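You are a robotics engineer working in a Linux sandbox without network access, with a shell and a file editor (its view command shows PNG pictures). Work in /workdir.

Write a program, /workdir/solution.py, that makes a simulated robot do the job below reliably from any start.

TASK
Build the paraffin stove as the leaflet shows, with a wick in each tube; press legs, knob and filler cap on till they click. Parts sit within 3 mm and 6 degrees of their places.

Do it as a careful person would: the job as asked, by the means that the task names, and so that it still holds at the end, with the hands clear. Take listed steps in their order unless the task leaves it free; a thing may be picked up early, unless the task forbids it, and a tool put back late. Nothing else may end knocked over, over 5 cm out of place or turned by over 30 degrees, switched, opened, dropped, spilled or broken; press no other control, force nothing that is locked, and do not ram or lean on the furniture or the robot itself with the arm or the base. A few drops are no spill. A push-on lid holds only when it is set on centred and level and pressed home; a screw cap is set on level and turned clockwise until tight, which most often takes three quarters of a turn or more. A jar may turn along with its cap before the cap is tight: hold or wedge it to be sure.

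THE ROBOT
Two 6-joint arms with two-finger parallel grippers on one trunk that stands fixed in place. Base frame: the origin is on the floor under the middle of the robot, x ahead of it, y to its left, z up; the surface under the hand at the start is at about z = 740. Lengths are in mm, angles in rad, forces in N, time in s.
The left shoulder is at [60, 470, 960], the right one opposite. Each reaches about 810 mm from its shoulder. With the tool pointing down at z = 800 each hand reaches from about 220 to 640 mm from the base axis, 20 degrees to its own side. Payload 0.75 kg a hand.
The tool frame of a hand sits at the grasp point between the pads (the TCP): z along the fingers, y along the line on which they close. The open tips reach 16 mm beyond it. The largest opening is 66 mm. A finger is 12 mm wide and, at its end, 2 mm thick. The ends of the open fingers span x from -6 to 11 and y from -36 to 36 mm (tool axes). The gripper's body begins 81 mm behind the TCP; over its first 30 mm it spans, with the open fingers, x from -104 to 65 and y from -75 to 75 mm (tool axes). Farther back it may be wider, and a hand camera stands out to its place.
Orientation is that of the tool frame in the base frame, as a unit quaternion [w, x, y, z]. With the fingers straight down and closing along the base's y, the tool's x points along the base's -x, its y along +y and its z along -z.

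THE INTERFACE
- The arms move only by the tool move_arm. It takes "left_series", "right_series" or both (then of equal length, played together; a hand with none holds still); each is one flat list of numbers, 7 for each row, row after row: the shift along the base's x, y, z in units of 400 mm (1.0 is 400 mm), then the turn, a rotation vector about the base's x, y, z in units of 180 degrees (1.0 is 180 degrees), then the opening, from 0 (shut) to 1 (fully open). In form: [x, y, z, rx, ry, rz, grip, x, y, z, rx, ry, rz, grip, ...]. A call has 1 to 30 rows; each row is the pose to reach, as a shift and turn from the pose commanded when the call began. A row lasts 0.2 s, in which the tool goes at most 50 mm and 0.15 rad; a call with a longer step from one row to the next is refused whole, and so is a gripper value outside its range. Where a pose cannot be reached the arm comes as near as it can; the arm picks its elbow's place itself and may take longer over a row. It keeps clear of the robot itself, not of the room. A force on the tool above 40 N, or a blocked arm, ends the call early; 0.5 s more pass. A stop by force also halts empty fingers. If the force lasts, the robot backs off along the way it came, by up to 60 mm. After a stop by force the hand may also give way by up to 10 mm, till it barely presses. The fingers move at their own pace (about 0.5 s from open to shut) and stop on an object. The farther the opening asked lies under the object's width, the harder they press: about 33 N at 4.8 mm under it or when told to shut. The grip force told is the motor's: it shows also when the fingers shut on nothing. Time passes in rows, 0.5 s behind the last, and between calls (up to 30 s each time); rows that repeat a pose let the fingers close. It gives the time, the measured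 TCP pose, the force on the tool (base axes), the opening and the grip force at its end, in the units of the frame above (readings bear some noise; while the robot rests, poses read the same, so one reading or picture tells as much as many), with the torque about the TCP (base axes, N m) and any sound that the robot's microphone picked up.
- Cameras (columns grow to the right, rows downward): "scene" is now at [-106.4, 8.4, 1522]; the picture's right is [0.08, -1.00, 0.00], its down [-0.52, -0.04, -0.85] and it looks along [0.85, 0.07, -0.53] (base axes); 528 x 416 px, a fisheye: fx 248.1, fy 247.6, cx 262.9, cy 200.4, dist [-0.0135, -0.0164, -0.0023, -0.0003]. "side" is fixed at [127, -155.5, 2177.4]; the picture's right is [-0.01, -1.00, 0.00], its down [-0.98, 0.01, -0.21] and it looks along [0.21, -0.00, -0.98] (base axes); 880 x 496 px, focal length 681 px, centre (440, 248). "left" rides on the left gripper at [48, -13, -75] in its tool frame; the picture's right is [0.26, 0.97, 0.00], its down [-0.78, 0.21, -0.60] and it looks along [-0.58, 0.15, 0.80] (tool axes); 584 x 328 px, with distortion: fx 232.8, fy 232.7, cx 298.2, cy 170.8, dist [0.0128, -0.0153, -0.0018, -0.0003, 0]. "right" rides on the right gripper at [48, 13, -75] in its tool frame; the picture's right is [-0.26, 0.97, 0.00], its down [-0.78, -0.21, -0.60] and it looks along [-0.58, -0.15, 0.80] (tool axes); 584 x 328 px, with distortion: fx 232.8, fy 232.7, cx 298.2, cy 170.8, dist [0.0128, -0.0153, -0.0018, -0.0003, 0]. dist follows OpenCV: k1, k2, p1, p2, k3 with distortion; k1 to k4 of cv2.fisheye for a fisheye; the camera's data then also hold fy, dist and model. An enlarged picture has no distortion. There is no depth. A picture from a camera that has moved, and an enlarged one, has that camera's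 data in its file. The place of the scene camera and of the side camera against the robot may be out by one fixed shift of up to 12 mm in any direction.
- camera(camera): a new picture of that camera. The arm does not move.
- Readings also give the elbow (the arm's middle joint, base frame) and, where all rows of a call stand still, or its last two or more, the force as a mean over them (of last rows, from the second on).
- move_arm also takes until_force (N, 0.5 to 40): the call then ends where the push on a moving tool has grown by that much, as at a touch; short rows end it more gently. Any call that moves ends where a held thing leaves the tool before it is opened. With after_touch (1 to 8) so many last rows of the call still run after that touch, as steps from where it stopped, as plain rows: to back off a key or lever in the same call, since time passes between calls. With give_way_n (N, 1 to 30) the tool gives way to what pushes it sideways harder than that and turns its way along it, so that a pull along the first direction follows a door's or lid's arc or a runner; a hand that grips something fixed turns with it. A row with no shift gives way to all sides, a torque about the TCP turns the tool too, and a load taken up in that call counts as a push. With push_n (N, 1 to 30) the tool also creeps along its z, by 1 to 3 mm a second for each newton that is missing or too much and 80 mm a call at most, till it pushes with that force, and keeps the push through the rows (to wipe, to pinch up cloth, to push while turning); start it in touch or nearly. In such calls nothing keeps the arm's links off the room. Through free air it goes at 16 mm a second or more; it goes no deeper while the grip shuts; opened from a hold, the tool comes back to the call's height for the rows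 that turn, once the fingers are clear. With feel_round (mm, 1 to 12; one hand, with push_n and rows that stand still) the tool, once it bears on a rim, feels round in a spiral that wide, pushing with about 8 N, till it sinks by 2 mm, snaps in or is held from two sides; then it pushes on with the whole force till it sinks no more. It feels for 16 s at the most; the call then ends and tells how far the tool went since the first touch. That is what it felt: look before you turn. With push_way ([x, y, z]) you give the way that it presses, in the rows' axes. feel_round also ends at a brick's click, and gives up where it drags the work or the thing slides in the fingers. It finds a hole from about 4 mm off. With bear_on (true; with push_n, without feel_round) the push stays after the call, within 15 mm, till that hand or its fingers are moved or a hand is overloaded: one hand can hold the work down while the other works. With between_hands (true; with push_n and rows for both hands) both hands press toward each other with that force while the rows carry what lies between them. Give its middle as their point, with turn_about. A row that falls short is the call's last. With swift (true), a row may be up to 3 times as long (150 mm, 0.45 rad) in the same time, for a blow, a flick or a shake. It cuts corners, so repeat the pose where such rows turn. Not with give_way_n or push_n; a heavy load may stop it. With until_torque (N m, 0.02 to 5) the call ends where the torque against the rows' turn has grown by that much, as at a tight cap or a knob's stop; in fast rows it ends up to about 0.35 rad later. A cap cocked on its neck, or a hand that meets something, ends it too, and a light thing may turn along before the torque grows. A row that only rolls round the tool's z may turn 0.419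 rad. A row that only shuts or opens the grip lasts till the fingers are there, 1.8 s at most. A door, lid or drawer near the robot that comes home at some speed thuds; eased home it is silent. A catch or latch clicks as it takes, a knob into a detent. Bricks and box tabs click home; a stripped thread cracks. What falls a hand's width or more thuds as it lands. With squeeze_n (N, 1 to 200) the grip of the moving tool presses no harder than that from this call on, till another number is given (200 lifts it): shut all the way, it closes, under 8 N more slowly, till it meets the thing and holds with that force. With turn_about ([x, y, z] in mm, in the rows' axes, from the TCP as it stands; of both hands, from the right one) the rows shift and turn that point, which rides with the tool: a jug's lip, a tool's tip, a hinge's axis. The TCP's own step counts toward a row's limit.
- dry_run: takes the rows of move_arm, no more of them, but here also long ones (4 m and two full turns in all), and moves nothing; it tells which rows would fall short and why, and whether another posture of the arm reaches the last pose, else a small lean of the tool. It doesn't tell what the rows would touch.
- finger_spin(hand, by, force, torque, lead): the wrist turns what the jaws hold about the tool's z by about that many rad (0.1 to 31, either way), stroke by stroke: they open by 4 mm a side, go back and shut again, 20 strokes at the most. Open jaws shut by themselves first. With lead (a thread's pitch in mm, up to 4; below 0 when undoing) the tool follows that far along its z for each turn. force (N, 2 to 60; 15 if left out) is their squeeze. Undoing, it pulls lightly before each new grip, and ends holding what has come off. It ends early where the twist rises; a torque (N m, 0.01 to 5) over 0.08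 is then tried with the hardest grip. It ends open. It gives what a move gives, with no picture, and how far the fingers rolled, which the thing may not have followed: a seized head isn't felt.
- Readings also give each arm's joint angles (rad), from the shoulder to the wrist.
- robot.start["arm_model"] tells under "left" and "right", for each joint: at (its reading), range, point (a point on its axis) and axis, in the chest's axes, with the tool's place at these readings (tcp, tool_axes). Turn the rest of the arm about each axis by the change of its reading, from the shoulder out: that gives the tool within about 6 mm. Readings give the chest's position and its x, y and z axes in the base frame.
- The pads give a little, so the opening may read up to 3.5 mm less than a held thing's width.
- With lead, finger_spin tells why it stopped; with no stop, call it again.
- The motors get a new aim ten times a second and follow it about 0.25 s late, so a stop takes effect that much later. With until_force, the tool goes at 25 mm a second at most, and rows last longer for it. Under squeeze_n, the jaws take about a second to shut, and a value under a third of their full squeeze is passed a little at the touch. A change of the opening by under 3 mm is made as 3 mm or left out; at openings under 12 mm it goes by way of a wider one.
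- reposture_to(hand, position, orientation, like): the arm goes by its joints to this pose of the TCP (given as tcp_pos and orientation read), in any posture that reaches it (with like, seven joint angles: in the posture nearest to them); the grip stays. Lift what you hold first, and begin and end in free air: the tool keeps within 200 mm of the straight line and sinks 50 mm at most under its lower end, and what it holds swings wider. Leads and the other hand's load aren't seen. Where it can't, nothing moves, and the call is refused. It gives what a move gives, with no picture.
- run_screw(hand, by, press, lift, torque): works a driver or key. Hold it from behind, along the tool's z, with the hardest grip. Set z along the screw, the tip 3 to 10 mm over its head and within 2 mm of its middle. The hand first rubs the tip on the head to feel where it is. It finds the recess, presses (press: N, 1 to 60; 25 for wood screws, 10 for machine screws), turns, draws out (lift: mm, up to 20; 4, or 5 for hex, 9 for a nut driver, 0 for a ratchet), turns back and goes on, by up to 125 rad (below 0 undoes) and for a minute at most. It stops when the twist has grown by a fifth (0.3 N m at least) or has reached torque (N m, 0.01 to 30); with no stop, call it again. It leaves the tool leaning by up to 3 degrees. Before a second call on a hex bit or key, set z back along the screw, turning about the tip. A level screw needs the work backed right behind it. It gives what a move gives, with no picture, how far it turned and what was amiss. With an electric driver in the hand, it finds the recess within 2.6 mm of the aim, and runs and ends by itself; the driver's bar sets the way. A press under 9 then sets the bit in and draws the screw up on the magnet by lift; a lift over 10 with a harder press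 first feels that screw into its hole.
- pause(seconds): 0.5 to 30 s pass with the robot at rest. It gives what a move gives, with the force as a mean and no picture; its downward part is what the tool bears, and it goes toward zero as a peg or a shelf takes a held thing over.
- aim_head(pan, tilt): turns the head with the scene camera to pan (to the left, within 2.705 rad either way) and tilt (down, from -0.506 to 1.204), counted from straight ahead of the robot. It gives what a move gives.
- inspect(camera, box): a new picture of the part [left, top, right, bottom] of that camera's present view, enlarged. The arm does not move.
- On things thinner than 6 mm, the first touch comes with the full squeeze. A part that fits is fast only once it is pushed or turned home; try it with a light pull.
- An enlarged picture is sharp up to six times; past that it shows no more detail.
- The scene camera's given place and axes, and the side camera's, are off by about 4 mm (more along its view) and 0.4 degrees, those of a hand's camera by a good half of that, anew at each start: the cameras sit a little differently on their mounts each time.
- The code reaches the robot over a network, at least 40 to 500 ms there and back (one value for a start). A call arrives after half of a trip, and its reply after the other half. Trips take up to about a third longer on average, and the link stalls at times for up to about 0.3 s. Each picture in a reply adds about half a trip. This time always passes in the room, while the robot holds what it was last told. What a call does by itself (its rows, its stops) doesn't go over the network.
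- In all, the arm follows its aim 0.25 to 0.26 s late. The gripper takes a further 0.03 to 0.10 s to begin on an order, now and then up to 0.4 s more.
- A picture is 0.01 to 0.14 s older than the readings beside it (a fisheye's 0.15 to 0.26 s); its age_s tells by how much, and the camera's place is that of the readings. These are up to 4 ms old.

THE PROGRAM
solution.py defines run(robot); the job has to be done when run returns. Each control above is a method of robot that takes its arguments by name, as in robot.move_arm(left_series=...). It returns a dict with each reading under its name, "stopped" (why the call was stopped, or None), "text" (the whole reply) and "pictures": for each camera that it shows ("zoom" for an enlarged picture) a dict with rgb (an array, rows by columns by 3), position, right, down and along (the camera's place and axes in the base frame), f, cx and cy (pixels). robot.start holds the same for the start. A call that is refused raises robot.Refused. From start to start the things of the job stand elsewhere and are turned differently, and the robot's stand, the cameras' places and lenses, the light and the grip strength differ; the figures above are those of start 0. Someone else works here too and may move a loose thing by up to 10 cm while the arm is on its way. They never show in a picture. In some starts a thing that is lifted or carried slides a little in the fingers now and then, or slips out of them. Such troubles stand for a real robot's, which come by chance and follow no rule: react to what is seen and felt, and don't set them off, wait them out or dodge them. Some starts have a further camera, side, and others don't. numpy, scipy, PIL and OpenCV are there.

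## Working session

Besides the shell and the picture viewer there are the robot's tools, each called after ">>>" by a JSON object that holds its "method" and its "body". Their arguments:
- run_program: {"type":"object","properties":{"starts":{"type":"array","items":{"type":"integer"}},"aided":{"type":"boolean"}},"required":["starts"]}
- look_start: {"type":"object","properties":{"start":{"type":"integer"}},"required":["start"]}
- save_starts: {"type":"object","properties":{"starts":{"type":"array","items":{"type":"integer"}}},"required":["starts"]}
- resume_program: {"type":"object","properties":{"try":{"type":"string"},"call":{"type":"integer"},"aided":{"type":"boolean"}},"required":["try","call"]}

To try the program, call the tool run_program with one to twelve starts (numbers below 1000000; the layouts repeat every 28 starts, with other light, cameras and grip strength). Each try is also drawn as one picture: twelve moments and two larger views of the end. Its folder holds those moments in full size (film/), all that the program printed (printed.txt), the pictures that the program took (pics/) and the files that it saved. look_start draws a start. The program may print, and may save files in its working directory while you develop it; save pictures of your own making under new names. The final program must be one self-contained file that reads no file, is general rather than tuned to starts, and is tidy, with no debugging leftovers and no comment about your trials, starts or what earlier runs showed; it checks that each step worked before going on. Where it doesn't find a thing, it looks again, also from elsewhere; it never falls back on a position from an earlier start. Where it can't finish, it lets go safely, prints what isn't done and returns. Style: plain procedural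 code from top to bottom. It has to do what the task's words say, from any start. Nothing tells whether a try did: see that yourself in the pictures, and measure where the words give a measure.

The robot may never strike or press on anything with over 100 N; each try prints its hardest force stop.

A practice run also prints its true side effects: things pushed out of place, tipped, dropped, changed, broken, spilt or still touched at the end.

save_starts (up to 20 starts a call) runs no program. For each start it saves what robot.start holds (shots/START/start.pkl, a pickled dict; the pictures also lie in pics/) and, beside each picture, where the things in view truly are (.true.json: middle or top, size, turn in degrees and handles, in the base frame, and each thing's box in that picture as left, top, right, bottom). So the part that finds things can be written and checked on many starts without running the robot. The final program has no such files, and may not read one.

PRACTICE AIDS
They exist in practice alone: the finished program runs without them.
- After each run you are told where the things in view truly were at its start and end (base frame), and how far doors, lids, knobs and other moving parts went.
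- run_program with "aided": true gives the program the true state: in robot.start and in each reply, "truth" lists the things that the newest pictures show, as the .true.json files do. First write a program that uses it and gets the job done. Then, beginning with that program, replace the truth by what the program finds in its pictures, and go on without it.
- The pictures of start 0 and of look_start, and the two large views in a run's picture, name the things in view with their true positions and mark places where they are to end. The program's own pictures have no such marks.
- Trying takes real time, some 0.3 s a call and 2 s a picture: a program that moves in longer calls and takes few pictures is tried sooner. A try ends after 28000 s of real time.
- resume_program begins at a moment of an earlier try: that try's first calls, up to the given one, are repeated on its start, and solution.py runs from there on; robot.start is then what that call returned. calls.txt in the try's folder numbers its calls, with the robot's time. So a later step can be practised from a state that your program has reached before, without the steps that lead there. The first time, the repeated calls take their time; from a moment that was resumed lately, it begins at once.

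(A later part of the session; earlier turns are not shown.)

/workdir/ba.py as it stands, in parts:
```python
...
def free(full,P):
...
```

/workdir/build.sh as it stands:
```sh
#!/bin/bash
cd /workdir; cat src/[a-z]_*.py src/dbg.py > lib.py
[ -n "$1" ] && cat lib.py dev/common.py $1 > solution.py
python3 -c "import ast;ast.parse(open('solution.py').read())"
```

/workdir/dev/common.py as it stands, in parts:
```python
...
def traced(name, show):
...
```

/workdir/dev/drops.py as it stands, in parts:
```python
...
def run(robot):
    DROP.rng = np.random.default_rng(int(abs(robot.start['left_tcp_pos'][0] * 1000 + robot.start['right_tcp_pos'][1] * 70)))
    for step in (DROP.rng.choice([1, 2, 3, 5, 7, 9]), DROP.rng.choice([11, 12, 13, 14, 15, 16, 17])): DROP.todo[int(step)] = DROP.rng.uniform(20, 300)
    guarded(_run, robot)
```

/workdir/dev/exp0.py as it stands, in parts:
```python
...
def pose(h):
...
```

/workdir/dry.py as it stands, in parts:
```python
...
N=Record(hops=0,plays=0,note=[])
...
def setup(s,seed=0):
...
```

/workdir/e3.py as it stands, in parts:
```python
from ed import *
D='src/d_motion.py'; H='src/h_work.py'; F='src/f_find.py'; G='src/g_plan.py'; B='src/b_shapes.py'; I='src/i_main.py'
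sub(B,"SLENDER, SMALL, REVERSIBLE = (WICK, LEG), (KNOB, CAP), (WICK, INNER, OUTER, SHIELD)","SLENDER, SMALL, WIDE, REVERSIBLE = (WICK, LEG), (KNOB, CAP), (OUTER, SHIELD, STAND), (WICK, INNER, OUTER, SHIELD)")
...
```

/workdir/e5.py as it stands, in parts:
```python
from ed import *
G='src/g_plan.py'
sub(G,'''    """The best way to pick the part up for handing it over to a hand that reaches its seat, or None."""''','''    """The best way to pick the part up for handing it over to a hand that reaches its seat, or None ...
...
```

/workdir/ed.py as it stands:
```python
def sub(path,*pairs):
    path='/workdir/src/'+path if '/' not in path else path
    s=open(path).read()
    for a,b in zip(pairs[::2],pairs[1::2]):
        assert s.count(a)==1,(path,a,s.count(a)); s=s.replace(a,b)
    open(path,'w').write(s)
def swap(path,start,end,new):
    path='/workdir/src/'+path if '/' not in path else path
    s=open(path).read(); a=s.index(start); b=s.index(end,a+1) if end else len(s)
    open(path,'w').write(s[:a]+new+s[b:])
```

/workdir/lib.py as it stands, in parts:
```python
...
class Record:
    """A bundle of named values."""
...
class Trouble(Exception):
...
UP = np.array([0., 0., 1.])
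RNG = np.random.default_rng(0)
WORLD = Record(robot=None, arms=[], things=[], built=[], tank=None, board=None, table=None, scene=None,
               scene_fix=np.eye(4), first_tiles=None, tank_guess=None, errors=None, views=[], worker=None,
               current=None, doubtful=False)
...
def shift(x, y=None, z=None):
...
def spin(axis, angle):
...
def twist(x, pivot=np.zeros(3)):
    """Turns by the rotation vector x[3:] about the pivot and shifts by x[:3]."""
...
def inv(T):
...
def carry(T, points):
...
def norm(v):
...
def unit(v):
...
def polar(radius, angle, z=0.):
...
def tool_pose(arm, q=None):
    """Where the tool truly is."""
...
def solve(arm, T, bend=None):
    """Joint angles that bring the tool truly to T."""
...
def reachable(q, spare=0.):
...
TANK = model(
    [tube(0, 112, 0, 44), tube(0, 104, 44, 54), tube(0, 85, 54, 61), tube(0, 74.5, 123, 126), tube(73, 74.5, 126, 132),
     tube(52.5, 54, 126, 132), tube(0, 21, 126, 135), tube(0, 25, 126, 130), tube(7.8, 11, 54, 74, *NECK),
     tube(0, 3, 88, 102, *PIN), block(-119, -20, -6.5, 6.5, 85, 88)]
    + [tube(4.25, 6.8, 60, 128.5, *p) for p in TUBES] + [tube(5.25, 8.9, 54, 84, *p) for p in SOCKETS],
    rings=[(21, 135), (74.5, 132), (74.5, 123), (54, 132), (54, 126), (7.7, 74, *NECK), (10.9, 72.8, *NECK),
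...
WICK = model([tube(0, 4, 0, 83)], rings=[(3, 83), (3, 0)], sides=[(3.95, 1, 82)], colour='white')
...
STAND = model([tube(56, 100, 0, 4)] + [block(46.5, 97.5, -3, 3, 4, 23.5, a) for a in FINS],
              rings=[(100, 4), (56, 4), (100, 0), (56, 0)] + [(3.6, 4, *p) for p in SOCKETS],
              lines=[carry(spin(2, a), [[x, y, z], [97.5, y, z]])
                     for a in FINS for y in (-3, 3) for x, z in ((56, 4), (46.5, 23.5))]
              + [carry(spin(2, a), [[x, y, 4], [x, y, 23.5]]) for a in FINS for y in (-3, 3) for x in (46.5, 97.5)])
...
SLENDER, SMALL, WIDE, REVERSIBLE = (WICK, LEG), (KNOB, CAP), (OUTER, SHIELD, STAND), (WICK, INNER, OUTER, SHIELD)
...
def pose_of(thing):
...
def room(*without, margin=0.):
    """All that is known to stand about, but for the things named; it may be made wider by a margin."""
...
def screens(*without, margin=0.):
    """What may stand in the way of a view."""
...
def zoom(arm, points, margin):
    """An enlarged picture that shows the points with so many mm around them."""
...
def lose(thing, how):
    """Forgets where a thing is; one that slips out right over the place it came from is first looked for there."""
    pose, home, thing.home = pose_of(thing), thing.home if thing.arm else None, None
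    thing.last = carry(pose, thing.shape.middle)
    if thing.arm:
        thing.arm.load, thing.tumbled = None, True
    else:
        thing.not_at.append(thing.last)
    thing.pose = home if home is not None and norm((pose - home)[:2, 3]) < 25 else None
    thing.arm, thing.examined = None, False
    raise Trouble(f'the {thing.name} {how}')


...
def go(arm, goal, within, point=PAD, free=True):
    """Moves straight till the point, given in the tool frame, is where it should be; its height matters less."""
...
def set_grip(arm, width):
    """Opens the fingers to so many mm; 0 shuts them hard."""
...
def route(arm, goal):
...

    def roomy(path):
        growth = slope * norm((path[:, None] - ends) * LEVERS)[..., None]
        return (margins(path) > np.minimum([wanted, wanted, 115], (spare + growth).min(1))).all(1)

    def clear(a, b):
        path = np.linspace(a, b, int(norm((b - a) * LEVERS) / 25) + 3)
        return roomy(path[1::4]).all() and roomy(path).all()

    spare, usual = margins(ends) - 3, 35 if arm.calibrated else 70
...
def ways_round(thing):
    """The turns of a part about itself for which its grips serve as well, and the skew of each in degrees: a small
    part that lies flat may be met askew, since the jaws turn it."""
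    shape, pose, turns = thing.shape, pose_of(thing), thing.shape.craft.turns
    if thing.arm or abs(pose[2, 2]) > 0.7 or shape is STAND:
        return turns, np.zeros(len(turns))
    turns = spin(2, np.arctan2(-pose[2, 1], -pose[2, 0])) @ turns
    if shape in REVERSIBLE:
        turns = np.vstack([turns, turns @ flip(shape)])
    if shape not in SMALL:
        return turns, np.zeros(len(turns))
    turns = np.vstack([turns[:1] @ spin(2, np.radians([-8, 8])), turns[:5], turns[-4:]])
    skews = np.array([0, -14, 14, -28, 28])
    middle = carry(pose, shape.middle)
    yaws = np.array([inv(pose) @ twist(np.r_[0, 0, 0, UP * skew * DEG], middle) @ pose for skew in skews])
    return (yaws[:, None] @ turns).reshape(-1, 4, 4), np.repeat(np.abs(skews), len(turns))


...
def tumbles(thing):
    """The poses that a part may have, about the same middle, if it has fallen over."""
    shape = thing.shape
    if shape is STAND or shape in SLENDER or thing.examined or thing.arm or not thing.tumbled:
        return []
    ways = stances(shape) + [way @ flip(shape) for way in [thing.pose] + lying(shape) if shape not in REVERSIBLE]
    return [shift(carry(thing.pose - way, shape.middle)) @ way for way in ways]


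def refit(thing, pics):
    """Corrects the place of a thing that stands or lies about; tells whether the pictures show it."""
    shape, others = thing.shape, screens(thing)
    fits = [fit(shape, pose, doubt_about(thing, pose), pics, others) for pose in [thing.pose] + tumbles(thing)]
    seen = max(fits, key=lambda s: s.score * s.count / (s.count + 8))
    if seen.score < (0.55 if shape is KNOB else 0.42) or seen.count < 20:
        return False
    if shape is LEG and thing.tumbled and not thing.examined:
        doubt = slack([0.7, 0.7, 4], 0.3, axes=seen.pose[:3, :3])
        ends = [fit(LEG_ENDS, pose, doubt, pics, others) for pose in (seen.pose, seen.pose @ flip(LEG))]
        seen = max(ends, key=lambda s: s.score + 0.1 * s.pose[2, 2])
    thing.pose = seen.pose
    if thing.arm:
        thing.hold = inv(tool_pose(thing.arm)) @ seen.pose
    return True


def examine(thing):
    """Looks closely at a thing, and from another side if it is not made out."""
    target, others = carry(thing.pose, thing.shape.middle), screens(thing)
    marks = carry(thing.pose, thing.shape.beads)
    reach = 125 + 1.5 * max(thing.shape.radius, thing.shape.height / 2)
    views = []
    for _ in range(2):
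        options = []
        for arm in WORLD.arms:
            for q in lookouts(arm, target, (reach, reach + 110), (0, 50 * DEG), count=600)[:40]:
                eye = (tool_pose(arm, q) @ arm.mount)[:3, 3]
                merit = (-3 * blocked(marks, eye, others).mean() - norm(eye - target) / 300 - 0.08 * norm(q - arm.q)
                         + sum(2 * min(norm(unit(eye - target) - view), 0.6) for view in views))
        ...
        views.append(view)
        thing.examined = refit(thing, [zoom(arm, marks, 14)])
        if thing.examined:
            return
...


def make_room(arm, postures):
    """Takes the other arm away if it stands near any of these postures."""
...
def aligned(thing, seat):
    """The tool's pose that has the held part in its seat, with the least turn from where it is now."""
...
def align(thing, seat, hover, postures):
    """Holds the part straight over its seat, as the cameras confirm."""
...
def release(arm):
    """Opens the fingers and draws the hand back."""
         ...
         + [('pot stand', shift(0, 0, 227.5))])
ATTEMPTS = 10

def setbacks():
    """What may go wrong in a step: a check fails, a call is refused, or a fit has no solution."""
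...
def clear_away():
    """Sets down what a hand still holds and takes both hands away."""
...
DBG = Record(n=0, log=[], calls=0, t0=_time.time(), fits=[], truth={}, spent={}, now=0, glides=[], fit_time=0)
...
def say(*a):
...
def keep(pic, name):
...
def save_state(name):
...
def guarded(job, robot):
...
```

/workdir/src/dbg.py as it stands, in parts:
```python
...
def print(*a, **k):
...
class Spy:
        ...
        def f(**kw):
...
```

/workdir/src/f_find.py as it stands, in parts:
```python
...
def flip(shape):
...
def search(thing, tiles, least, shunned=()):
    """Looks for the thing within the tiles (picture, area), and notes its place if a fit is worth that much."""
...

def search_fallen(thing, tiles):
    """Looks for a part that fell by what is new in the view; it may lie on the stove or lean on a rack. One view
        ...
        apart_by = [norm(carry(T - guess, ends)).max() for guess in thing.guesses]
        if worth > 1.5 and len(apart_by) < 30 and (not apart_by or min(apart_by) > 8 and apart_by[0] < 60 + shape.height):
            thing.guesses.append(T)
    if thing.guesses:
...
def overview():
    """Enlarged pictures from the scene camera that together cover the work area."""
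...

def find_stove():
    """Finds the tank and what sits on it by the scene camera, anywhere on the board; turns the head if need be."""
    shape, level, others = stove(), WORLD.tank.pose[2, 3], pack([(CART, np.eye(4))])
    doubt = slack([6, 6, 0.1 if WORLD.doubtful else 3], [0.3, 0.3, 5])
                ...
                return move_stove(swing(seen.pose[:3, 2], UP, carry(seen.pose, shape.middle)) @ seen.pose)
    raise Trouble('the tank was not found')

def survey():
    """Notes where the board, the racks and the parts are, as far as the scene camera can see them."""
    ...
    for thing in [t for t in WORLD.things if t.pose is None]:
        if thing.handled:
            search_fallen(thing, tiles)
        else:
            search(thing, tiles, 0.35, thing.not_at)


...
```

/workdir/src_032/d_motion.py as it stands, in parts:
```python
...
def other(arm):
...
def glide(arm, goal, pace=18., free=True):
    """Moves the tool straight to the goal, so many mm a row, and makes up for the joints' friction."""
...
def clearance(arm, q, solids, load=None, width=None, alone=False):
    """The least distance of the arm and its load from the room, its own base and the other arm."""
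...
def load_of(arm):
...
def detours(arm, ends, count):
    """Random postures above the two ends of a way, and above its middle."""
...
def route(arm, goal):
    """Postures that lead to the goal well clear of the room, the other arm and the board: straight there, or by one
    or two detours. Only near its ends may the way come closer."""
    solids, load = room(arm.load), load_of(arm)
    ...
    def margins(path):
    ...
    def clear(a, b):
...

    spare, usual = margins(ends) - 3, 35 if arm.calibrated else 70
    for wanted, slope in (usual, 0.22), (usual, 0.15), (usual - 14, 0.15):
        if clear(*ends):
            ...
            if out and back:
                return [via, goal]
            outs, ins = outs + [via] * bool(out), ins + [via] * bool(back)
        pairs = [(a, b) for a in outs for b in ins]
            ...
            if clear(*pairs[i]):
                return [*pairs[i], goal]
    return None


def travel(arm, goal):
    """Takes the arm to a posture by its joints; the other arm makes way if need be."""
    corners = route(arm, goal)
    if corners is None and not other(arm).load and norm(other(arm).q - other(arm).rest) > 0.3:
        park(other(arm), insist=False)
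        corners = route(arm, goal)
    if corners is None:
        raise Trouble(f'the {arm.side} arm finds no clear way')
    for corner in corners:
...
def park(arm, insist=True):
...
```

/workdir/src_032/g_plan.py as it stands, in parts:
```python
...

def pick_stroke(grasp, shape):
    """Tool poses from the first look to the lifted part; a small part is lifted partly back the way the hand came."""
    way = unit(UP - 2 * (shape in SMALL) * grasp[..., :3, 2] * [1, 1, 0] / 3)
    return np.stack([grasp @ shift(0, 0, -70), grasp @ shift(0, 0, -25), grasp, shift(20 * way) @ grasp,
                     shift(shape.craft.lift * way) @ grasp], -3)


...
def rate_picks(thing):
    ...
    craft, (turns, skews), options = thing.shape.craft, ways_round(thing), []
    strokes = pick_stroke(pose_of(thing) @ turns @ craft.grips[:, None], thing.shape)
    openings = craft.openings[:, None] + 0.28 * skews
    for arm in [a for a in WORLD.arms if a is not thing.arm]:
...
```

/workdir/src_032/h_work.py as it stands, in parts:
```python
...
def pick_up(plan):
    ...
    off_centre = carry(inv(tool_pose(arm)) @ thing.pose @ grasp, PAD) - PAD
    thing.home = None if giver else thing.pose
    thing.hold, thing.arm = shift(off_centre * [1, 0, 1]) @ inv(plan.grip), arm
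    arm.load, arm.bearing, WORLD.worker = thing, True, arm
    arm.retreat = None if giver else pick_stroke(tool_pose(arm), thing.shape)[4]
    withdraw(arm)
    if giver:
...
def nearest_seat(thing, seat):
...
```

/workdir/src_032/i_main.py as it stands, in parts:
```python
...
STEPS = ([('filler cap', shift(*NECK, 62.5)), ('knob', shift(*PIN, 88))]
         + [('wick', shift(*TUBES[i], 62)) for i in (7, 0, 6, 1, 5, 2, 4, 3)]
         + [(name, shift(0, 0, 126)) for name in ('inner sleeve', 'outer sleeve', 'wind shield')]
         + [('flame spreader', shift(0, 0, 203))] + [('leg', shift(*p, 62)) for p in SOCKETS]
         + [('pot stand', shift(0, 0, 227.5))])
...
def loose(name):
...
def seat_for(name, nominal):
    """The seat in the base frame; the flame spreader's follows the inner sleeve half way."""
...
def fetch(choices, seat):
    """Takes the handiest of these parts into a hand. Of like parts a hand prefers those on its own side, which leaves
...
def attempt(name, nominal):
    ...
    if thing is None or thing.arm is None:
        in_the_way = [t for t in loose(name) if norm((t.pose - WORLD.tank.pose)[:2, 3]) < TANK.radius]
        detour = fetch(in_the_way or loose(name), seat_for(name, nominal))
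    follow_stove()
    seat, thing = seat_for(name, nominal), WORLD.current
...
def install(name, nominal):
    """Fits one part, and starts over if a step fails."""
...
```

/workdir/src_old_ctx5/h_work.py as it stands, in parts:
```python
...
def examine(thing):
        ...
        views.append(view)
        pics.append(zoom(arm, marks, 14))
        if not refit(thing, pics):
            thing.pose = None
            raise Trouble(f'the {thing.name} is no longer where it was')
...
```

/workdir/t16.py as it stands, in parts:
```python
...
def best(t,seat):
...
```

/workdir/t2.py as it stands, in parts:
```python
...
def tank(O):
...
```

View /workdir/pics/a.png

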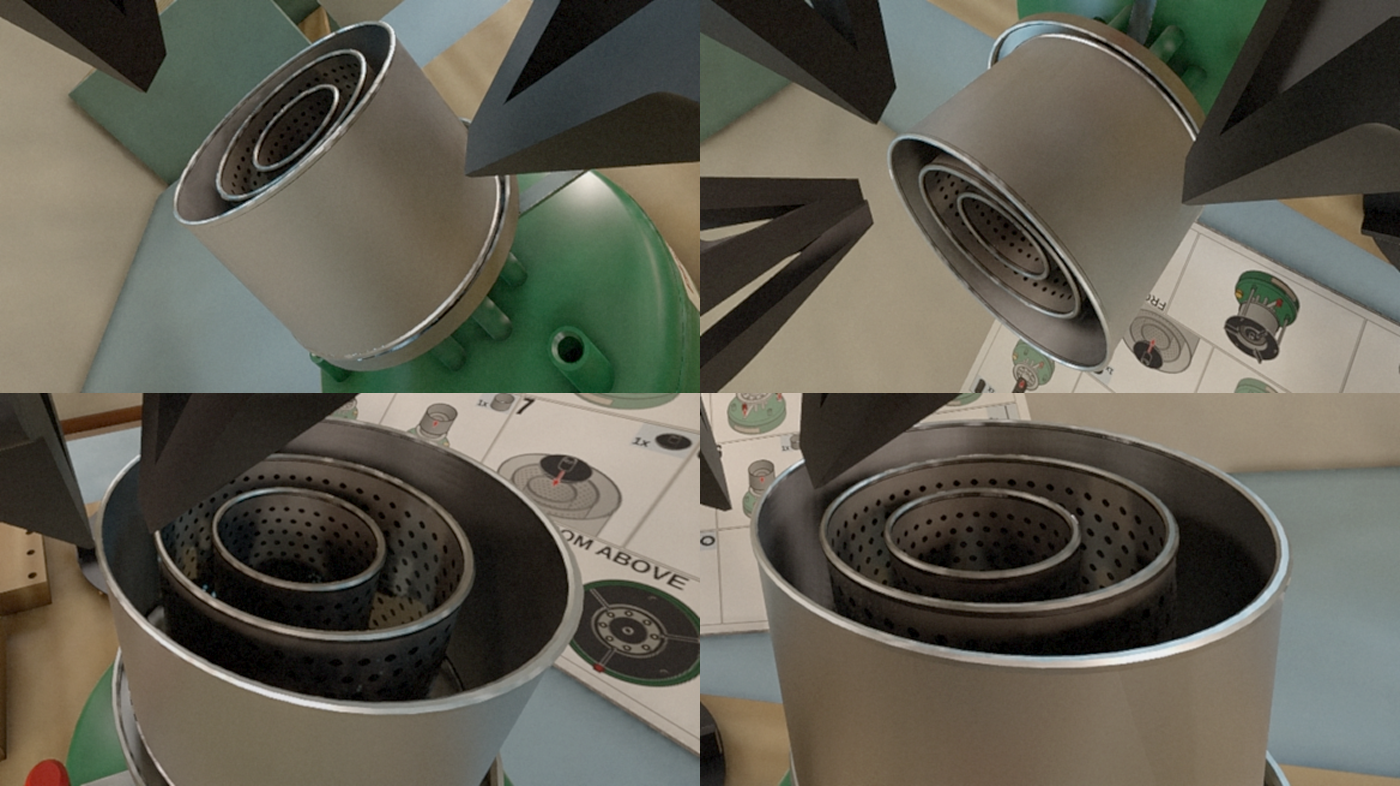

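```bash
cd /workdir; python3 - <<'E'
from ed import *
sub('g_plan.py','''def pick_stroke(grasp, shape):
    """Tool poses from the first look to the lifted part; a small part is lifted partly back the way the hand came."""
    way = unit(UP - 2 * (shape in SMALL) * grasp[..., :3, 2] * [1, 1, 0] / 3)
    return np.stack([grasp @ shift(0, 0, -70), grasp @ shift(0, 0, -25), grasp, shift(20 * way) @ grasp,
                     shift(shape.craft.lift * way) @ grasp], -3)
''','''def on_stove(thing):
    return not thing.arm and norm((thing.pose - WORLD.tank.pose)[:2, 3]) < TANK.radius


def pick_stroke(grasp, thing):
    """Tool poses from the first look to the lifted part. A small part is lifted partly back the way the hand came,
    and a part on the stove till it is clear of the burner."""
    craft, way = thing.shape.craft, unit(UP - 2 * (thing.shape in SMALL) * grasp[..., :3, 2] * [1, 1, 0] / 3)
    return np.stack([grasp @ shift(0, 0, -70), grasp @ shift(0, 0, -25), grasp, shift(20 * way) @ grasp,
                     shift(max(craft.lift, craft.start * on_stove(thing)) * way) @ grasp], -3)
''','''craft.grips[:, None], thing.shape)
''','''craft.grips[:, None], thing)
''')
sub('h_work.py','''    thing.home = None if giver else thing.pose
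''','''    arm.retreat = None if giver else pick_stroke(tool_pose(arm), thing)[4]
    thing.home = None if giver else thing.pose
''','''    arm.retreat = None if giver else pick_stroke(tool_pose(arm), thing.shape)[4]
''','')
sub('i_main.py','''        in_the_way = [t for t in loose(name) if norm((t.pose - WORLD.tank.pose)[:2, 3]) < TANK.radius]
        detour = fetch(in_the_way or loose(name), seat_for(name, nominal))
''','''        detour = fetch(list(filter(on_stove, loose(name))) or loose(name), seat_for(name, nominal))
''')
sub('d_motion.py','''def travel(arm, goal):
    """Takes the arm to a posture by its joints; the other arm makes way if need be."""
    corners = route(arm, goal)
    if corners is None and not other(arm).load and norm(other(arm).q - other(arm).rest) > 0.3:
        park(other(arm), insist=False)
        corners = route(arm, goal)
    if corners is None:
''','''def work_free(arm):
    """Takes the hand a little way up or back, whichever is roomier, unless that brings it closer to something."""
    here = tool_pose(arm)
    paths = solve(arm, np.array([[shift(d * way) @ here for d in range(0, 50, 8)]
                                 for way in (UP, unit(UP - here[:3, 2]), -here[:3, 2])]))
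    gaps = clearance(arm, paths, room(arm.load), load_of(arm))
    fine = reachable(paths, -0.05).all(1) & (gaps.min(1) > gaps[:, 0] - 2)
    if fine.any():
        glide(arm, tool_pose(arm, paths[fine][gaps[fine].sum(1).argmax(), -1]), 10, free=False)
    return fine.any()


def travel(arm, goal):
    """Takes the arm to a posture by its joints; if need be, the other arm makes way and the hand first works free."""
    corners = route(arm, goal)
    if corners is None and not other(arm).load and norm(other(arm).q - other(arm).rest) > 0.3:
        park(other(arm), insist=False)
        corners = route(arm, goal)
    if corners is None and work_free(arm):
        corners = route(arm, goal)
    if corners is None:
''')
E
./build.sh
cat > dry2.py <<'E'
# carries: how high and how far off the table; optionally each unpressed part is mis-seated once
import dry,sys,os,time
from dry import *
S=Record(pts=[])
def hop(arm,q,splits=2,f=lib.hop):
    if arm.load:
        path=np.linspace(arm.q,q,40); P=np.array([carry(tool_pose(arm,p)@arm.load.hold,arm.load.shape.middle) for p in path])
        S.pts+=[(*(p-WORLD.board.pose[:3,3]),l,arm.load.shape is WICK) for p,l in zip(P[1:],norm(np.diff(P,axis=0)))]
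    return f(arm,q,splits)
lib.hop=hop
done=set()
def seated(t,seat,f=lib.seated):
    if os.environ.get('MIS') and t.name not in done:
        done.add(t.name); a=RNG.uniform(0,7); T=nearest_seat(t,seat); N.note.append('MIS')
        t.pose=shift(0,0,25)@T if t.shape is WICK else shift(polar(4,a,3))@twist(np.r_[0,0,0,polar(3/t.shape.radius,a-np.pi/2)],T[:3,3])@T
        return False
    return f(t,seat)
lib.seated=seated
def work_free(a,f=lib.work_free):
    r=f(a); N.note.append(f'FREE{r}'); return r
lib.work_free=work_free
lib.ATTEMPTS=6
for s in map(int,sys.argv[1:]):
    setup(s,int(os.environ.get('SEED',0))); t0=time.time(); N.hops=N.plays=0; out=[]; S.pts=[]; done.clear()
    for t in WORLD.things: t.examined=True
    for name,nom in STEPS[:int(os.environ.get('N',99))]:
        N.note=[]
        try: lib.install(name,nom)
        except Trouble as e: out.append(name[:5]+" FAILED "+" ".join(N.note)[:190]); break
        if len(N.note)>1: out.append(name[:2]+':'+' '.join(N.note))
    P=np.array(S.pts); L=P[:,3]
    print(s,f'{time.time()-t0:.0f}s hops {N.hops} carry {L.sum():.0f} meanh {L@P[:,2]/L.sum():.0f} >350: {L[P[:,2]>350].sum():.0f} >450: {L[P[:,2]>450].sum():.0f} edge: {L[P[:,0]<-190].sum():.0f} off: {L[P[:,0]<-240].sum():.0f} far: {L[P[:,0]>165].sum():.0f} wick {L[P[:,4]>0].sum():.0f}',' '.join(out),flush=True)
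E
(MIS=1 python3 dry2.py 22 3 5 > o1.txt 2>&1 &) ; python3 dry2.py 0 1 11 20 > o2.txt 2>&1; sleep 45; cat o1.txt o2.txt
```

```text
22 193s hops 170 carry 13271 meanh 318 >350: 4632 >450: 2305 edge: 1061 off: 110 far: 0 wick 6575 wi:r-3 MIS r1 in:r0 MIS r2 ou:r-2 MIS wi:r-3 MIS r-1 fl:r1 MIS r3 po:l-1 r-2 HANDED MIS l3
3 179s hops 170 carry 11542 meanh 281 >350: 2638 >450: 1092 edge: 501 off: 160 far: 0 wick 5542 wi:r-2 MIS r2 in:r0 MIS r3 ou:r-2 MIS wi:r-2 MIS r-1 fl:r1 MIS r4 po:l-0 r-1 HANDED MIS r4
Traceback (most recent call last):
  File "/workdir/dry2.py", line 31, in <module>
    P=np.array(S.pts); L=P[:,3]
                         ~^^^^^
IndexError: too many indices for array: array is 1-dimensional, but 2 were indexed
0 202s hops 149 carry 11740 meanh 295 >350: 2928 >450: 1339 edge: 692 off: 164 far: 0 wick 6006 po:l-2 r-1 HANDED
1 155s hops 128 carry 11790 meanh 288 >350: 2806 >450: 1224 edge: 364 off: 0 far: 0 wick 5317 po:l-1 r-2 HANDED
11 73s hops 144 carry 13091 meanh 308 >350: 4310 >450: 1956 edge: 230 off: 9 far: 0 wick 6938 po:l-1 r-2 HANDED
20 52s hops 143 carry 14219 meanh 297 >350: 4066 >450: 1814 edge: 1093 off: 533 far: 0 wick 6441 fi:l-21 STOPOVER r-7 po:l-2 r-1 HANDED
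```

```bash
cd /workdir; cat > dry3.py <<'E'
import dry,sys,os,time
from dry import *
R=[]
def route(arm,goal,f=lib.route):
    q0=arm.q; t0=time.time(); c=f(arm,goal)
    if arm.load and c:
        path=np.vstack([np.linspace(a,b,30) for a,b in zip([q0]+c,c)]); P=np.array([carry(tool_pose(arm,p)@arm.load.hold,arm.load.shape.middle) for p in path])-WORLD.board.pose[:3,3]
        R.append((norm(P[-1]-P[0]),norm(np.diff(P,axis=0)).sum(),P[:,2].max(),P[:,0].min(),len(c),time.time()-t0))
        if os.environ.get('V'): print(arm.load.name,arm.side,np.round(R[-1]),'z',P[[0,-1],2].round(),'dq',(goal-q0).round(1))
    return c
lib.route=route
for s in map(int,sys.argv[1:]):
    setup(s,int(os.environ.get('SEED',0))); t0=time.time(); N.hops=N.plays=0
    for t in WORLD.things: t.examined=True
    for name,nom in STEPS[:int(os.environ.get('N',99))]:
        N.note=[]
        try: lib.install(name,nom)
        except Trouble as e: print(s,name[:5]+" FAILED "+" ".join(N.note)[:190]); break
print('mean direct,len,top,xmin,corners,secs',np.mean(R,0).round(1),'top>450',np.mean(np.array(R)[:,2]>450).round(2),'xmin<-200',np.mean(np.array(R)[:,3]<-200).round(2))
E
(N=1 python3 dry.py 5 > o1.txt 2>&1 &) ; V=1 python3 dry3.py 11; cat o1.txt
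```

```text
filler cap right [ 278. 1070.  568. -198.    2.    1.] z [56. 93.] dq [-0.5  0.3 -0.7 -0.2  0.4  0.2]
knob right [ 150.  543.  354. -204.    2.    0.] z [ 59. 145.] dq [ 0.3  0.3 -0.4 -1.7  0.7 -0.5]
wick left [ 417.  634.  264. -183.    3.    1.] z [101. 204.] dq [ 0.2  0.7 -1.5 -0.7 -0.3  1.7]
wick left [ 371. 1012.  562. -119.    2.    0.] z [101. 204.] dq [-0.7  0.4 -1.1  0.  -0.4 -1.1]
wick left [ 375. 1021.  565. -119.    2.    0.] z [101. 204.] dq [-0.7  0.8 -1.6 -0.8  1.2  0.2]
wick left [ 335.  602.  290. -164.    2.    1.] z [101. 204.] dq [-0.5  0.5 -1.3  0.1 -0.1 -1. ]
wick left [ 333.  744.  413. -119.    2.    0.] z [101. 204.] dq [-0.6  0.4 -1.1  0.5 -0.2 -1.3]
wick left [ 292.  645.  338. -164.    2.    1.] z [101. 204.] dq [-0.4  0.4 -1.   0.3 -0.2 -1.1]
wick left [ 276.  598.  393. -119.    2.    0.] z [102. 204.] dq [-0.7  0.4 -1.2 -0.   1.5 -0.9]
wick left [ 269.  476.  261. -207.    2.    0.] z [102. 204.] dq [ 0.1  0.5 -1.2 -0.4  0.3  0.9]
inner sleeve right [ 229.  377.  285. -101.    2.    0.] z [ 92. 221.] dq [ 0.   0.1 -0.7  0.2 -0.  -0.8]
outer sleeve right [ 429.  561.  374. -159.    2.    0.] z [ 94. 272.] dq [ 0.1  0.7 -1.6  0.6  0.2 -1.3]
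wind shield right [ 369. 1263.  726.    0.    2.    1.] z [ 96. 278.] dq [ 0.5  0.1 -0.8  0.3  0.5 -0.6]
flame spreader right [ 329.  453.  324. -172.    2.    0.] z [ 64. 260.] dq [ 0.3  0.2 -1.  -0.4 -0.   1.5]
leg right [ 275. 1230.  733. -239.    3.    0.] z [158. 204.] dq [-0.5  0.1 -0.4  0.6 -0.1 -0.9]
leg left [ 164.  226.  214. -165.    2.    0.] z [158. 204.] dq [-0.1  0.3 -0.6  0.2  0.3 -0.4]
leg right [ 249.  440.  288. -165.    2.    0.] z [158. 204.] dq [-0.4 -0.4  0.5  0.1 -0.  -0.1]
pot stand left [ 322.  419.  305. -144.    2.    0.] z [ 73. 288.] dq [-0.6 -0.2 -0.4  0.   0.6 -0.7]
pot stand right [ 169.  198.  325. -144.    2.    0.] z [288. 281.] dq [-0.4  0.1 -0.2 -0.2 -0.1  0.2]
mean direct,len,top,xmin,corners,secs [ 296.3  658.7  399.  -151.9    2.1    0.4] top>450 0.26 xmin<-200 0.16
5 [-130   76] [-227   96] 10s hops 12 plays 4 fille FAILED [trying again: the filler cap cannot be gripped where it is] [trying again: the filler cap
```

```bash
cd /workdir; python3 - <<'E'
from ed import *
sub('d_motion.py','''    spare, usual = margins(ends) - 3, 35 if arm.calibrated else 70
''','''    def trimmed(first, last):
        cuts = [ends + share * ([first, last] - ends) for share in (0.2, 0.3, 0.45, 0.6, 0.8) if arm.load]
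        return [*next((cut for cut in cuts if clear(*cut)), [first] if first is last else [first, last]), goal]

    spare, usual = margins(ends) - 3, 35 if arm.calibrated else 70
''','''                return [via, goal]
''','''                return trimmed(via, via)
''','''                return [*pairs[i], goal]
''','''                return trimmed(*pairs[i])
''','''or two detours. Only near its ends may the way come closer."""''','''or two detours, which are cut short with a load. Only near its ends may the way come closer."""''')
E
./build.sh; (python3 dry3.py 0 1 > o1.txt 2>&1 &) ; V=1 python3 dry3.py 11; sleep 50; cat o1.txt
```

```text
filler cap right [ 278.  523.  243. -198.    3.    1.] z [56. 93.] dq [-0.5  0.3 -0.7 -0.2  0.4  0.2]
knob right [ 150.  328.  238. -204.    3.    1.] z [ 59. 145.] dq [ 0.3  0.3 -0.4 -1.7  0.7 -0.5]
wick left [ 417.  592.  253. -177.    3.    2.] z [101. 204.] dq [ 0.2  0.7 -1.5 -0.7 -0.3  1.7]
wick left [ 371.  522.  281. -119.    3.    1.] z [101. 204.] dq [-0.7  0.4 -1.1  0.  -0.4 -1.1]
wick left [ 375.  567.  287. -119.    3.    1.] z [101. 204.] dq [-0.7  0.8 -1.6 -0.8  1.2  0.2]
wick left [ 335.  445.  251. -164.    3.    2.] z [101. 204.] dq [-0.5  0.5 -1.3  0.1 -0.1 -1. ]
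wick left [ 333.  427.  248. -119.    3.    1.] z [101. 204.] dq [-0.6  0.4 -1.1  0.5 -0.2 -1.3]
wick left [ 292.  389.  250. -164.    3.    2.] z [101. 204.] dq [-0.4  0.4 -1.   0.3 -0.2 -1.1]
wick left [ 276.  434.  284. -119.    3.    0.] z [102. 204.] dq [-0.7  0.4 -1.2 -0.   1.5 -0.9]
wick left [ 269.  440.  261. -192.    3.    1.] z [102. 204.] dq [ 0.1  0.5 -1.2 -0.4  0.3  0.9]
inner sleeve right [229. 285. 249. -71.   3.   0.] z [ 92. 221.] dq [ 0.   0.1 -0.7  0.2 -0.  -0.8]
outer sleeve right [ 429.  491.  322. -159.    3.    1.] z [ 94. 272.] dq [ 0.1  0.7 -1.6  0.6  0.2 -1.3]
wind shield right [369. 753. 486.   0.   3.   2.] z [ 96. 278.] dq [ 0.5  0.1 -0.8  0.3  0.5 -0.6]
flame spreader right [ 329.  398.  303. -172.    3.    1.] z [ 64. 260.] dq [ 0.3  0.2 -1.  -0.4 -0.   1.5]
leg right [ 275. 1016.  634. -223.    3.    1.] z [158. 204.] dq [-0.5  0.1 -0.4  0.6 -0.1 -0.9]
leg left [ 164.  194.  213. -165.    3.    0.] z [158. 204.] dq [-0.1  0.3 -0.6  0.2  0.3 -0.4]
leg right [ 249.  334.  247. -165.    3.    1.] z [158. 204.] dq [-0.4 -0.4  0.5  0.1 -0.  -0.1]
pot stand left [ 322.  400.  302. -144.    3.    0.] z [ 73. 288.] dq [-0.6 -0.2 -0.4  0.   0.6 -0.7]
pot stand right [ 169.  183.  306. -144.    3.    0.] z [288. 281.] dq [-0.4  0.1 -0.2 -0.2 -0.1  0.2]
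mean direct,len,top,xmin,corners,secs [ 296.3  459.   297.9 -148.4    3.     0.9] top>450 0.11 xmin<-200 0.11
```

```bash
cd /workdir; python3 - <<'E'
from ed import *
sub('d_motion.py','''    def roomy(path):
''','''    def roomy(path, more=0):
''','''np.minimum([wanted, wanted, 115], (spare''','''np.minimum([wanted + more, wanted, 115], (spare''',
'''    def clear(a, b):
''','''    def clear(a, b, more=0):
''','''        return roomy(path[1::4]).all() and roomy(path).all()
''','''        return roomy(path[1::4], more).all() and roomy(path, more).all()
''','''if clear(*cut)), [first]''','''if clear(*cut, 10)), [first]''',
'''        thing.arm.load, thing.tumbled = None, True
''','''        thing.arm.load = None
''','''    thing.arm, thing.examined = None, False
''','''    thing.arm, thing.examined, thing.guesses = None, False, []
    thing.tumbled |= thing.handled
''')
sub('g_plan.py','''    if thing.arm or abs(pose[2, 2]) > 0.7 or shape is STAND:
        return turns, np.zeros(len(turns))
    turns = spin(2, np.arctan2(-pose[2, 1], -pose[2, 0])) @ turns
    if shape in REVERSIBLE:
        turns = np.vstack([turns, turns @ flip(shape)])
    if shape not in SMALL:
''','''    flat = not thing.arm and abs(pose[2, 2]) < 0.7 and shape is not STAND
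    if flat:
        turns = spin(2, np.arctan2(-pose[2, 1], -pose[2, 0])) @ turns
    if shape in REVERSIBLE and (flat or pose[2, 2] < 0):
        turns = np.vstack([turns, turns @ flip(shape)])
    if not flat or shape not in SMALL:
''')
sub('h_work.py','''    """The poses that a part may have, about the same middle, if it has fallen over."""
    shape = thing.shape
    if shape is STAND or shape in SLENDER or thing.examined or thing.arm or not thing.tumbled:
        return []
''','''    """The other poses that a part may have if it has fallen: the guesses so far, and other ways up."""
    shape = thing.shape
    if shape is STAND or shape in SLENDER or thing.examined or thing.arm or not thing.tumbled:
        return thing.guesses[1:]
''','''    return [shift(carry(thing.pose - way, shape.middle)) @ way for way in ways]
''','''    return thing.guesses[1:] + [shift(carry(thing.pose - way, shape.middle)) @ way for way in ways]
''','''    thing.pose = seen.pose
    if thing.arm:
''','''    thing.pose, thing.guesses = seen.pose, []
    if thing.arm:
''','''    """Looks closely at a thing, and from another side if it is not made out."""
    target, others = carry(thing.pose, thing.shape.middle), screens(thing)
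    marks = carry(thing.pose, thing.shape.beads)
    reach = 125 + 1.5 * max(thing.shape.radius, thing.shape.height / 2)
    views = []
    for _ in range(2):
''','''    """Looks closely at a thing, and from another side if it is not made out; one that fell needs two views."""
    target, others = carry(thing.pose, thing.shape.middle), screens(thing)
    marks = np.vstack([carry(pose, thing.shape.beads) for pose in [thing.pose] + thing.guesses[::3]])
    reach = 125 + 1.5 * max(thing.shape.radius, thing.shape.height / 2)
    views, pics, needed = [], [], 1 + thing.handled
    for _ in range(needed + 1):
''','''        thing.examined = refit(thing, [zoom(arm, marks, 14)])
''','''        pics.append(zoom(arm, marks, 14))
        thing.examined = len(pics) >= needed and refit(thing, pics[-needed:])
''','''    thing.home = None if giver else thing.pose
''','''    thing.home, thing.handled, thing.news = None if giver else thing.pose, True, []
''')
sub('f_find.py','''        if thing.handled:
            search_fallen(thing, tiles)
        else:
            search(thing, tiles, 0.35, thing.not_at)
''','''        if not (thing.handled and search_fallen(thing, tiles)):
            search(thing, tiles, 0.35, thing.not_at)
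''','''        if worth > 1.5 and len(apart_by) < 30 and (not apart_by or min(apart_by) > 8 and apart_by[0] < 60 + shape.height):
''','''        alike = not apart_by or min(apart_by) > 8 and apart_by[0] < 60 + shape.height
        if worth > 1.5 and alike and len(apart_by) < 30:
''')
sub('i_main.py','''            find_stove()
    raise''','''            find_stove()
            survey()
    raise''','ATTEMPTS = 10','ATTEMPTS = 12')
E
cat > dev/trouble.py <<'E'
# practice only: opens the fingers during some carries, and lets one part go off centre; a part given up is skipped
DROP = Record(rng=None, steps=set(), left=None, step=-1, mis=None, main=False)
_route = route
def route(arm, goal):
    c = _route(arm, goal)
    if c and arm.load and DROP.step in DROP.steps and _sys._getframe(2).f_code.co_name == 'put_in':
        DROP.steps.remove(DROP.step)
        P = tool_pose(arm, np.array([arm.q, *c]))[:, :3, 3]; DROP.left = DROP.rng.uniform(0, 0.97) * norm(np.diff(P, axis=0)).sum()
    return c
_hop = hop
def hop(arm, q, splits=2):
    t = arm.load
    if t is not None and DROP.left is not None:
        length = norm(tool_pose(arm, q)[:3, 3] - tool_pose(arm)[:3, 3])
        if DROP.left > length: DROP.left -= length
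        else:
            share, DROP.left = DROP.left / length, None
            _hop(arm, arm.q + share * (q - arm.q))
            say('DROP', t.name, carry(inv(WORLD.tank.pose) @ pose_of(t), t.shape.middle).round())
            arm.load = None; set_grip(arm, arm.width + 8); arm.load = t; set_grip(arm, 0)
    return _hop(arm, q, splits)
_put_in = put_in
def put_in(thing, seat, postures):
    if DROP.step != DROP.mis: return _put_in(thing, seat, postures)
    DROP.mis = None; arm, craft = thing.arm, thing.shape.craft; make_room(arm, postures); travel(arm, postures[0])
    for hover in craft.hovers: align(thing, seat, hover, postures)
    off = polar(DROP.rng.uniform(3.5, 5.5), DROP.rng.uniform(0, 7), craft.entry); say('MISSEAT', thing.name, off)
    go(arm, shift(off + 5 * UP) @ aligned(thing, seat), 1.2, thing.hold[:3, 3]); arm.bearing = False
    glide(arm, shift(off - 2 * UP) @ aligned(thing, seat), 3, free=False); release(arm)
traced('search_fallen', lambda r, t, *a: (t.name, *((carry(t.pose, t.shape.middle).round(), t.pose[:3, 2], len(t.guesses), DBG.best[0][0]) if r else ('not found',))))
traced('examine', lambda r, t: (t.name, carry(t.pose, t.shape.middle).round(), t.pose[:3, 2]))
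_search_fallen = search_fallen
def search_fallen(thing, tiles):
    for p, _ in tiles: keep(p, f'p{p.id}')
    save_state(f'f_{DBG.calls}'); return _search_fallen(thing, tiles)
_install2 = install
def install(name, nominal):
    DROP.step += 1; have = [t.name for t in WORLD.built]
    if not loose(name) or name == 'flame spreader' and 'inner sleeve' not in have or name == 'pot stand' and have.count('leg') < 3: return
    try: _install2(name, nominal)
    except setbacks() as trouble:
        print('GAVE UP', name, trouble); t = WORLD.current; DROP.left = None; clear_away()
        for t in [u for u in WORLD.things if u.pose is None or u is t]:
            t.name = 'junk'
            if t.pose is None: WORLD.things.remove(t)
        WORLD.first_tiles = overview()
def run(robot):
    r = DROP.rng = np.random.default_rng(int(abs(robot.start['left_tcp_pos'][0] * 1000 + robot.start['right_tcp_pos'][1] * 70)))
    DROP.steps = {int(r.choice([0, 1])), int(r.choice([2, 3, 4, 5])), int(r.choice([6, 7, 8, 9])), int(r.choice([11, 12, 13, 14, 15, 16])), int(r.choice([14, 15, 16]))}
    DROP.mis = int(r.choice([10, 11, 12, 13, 17]))
    guarded(_run, robot)
E
./build.sh dev/trouble.py; awk 'length>120{print FILENAME": "FNR}' src/[a-z]_*.py; python3 unused.py; MIS=1 python3 dry2.py 22; grep -n "_getframe" lib.py | head -3
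```

```text
unused global run
unused field None
22 55s hops 178 carry 9982 meanh 263 >350: 1771 >450: 760 edge: 230 off: 0 far: 0 wick 4231 wi:r-3 MIS r1 in:r0 MIS r2 ou:r-2 MIS wi:r-3 MIS r-1 fl:r1 MIS r3 po:l-1 r-2 HANDED MIS l3
```

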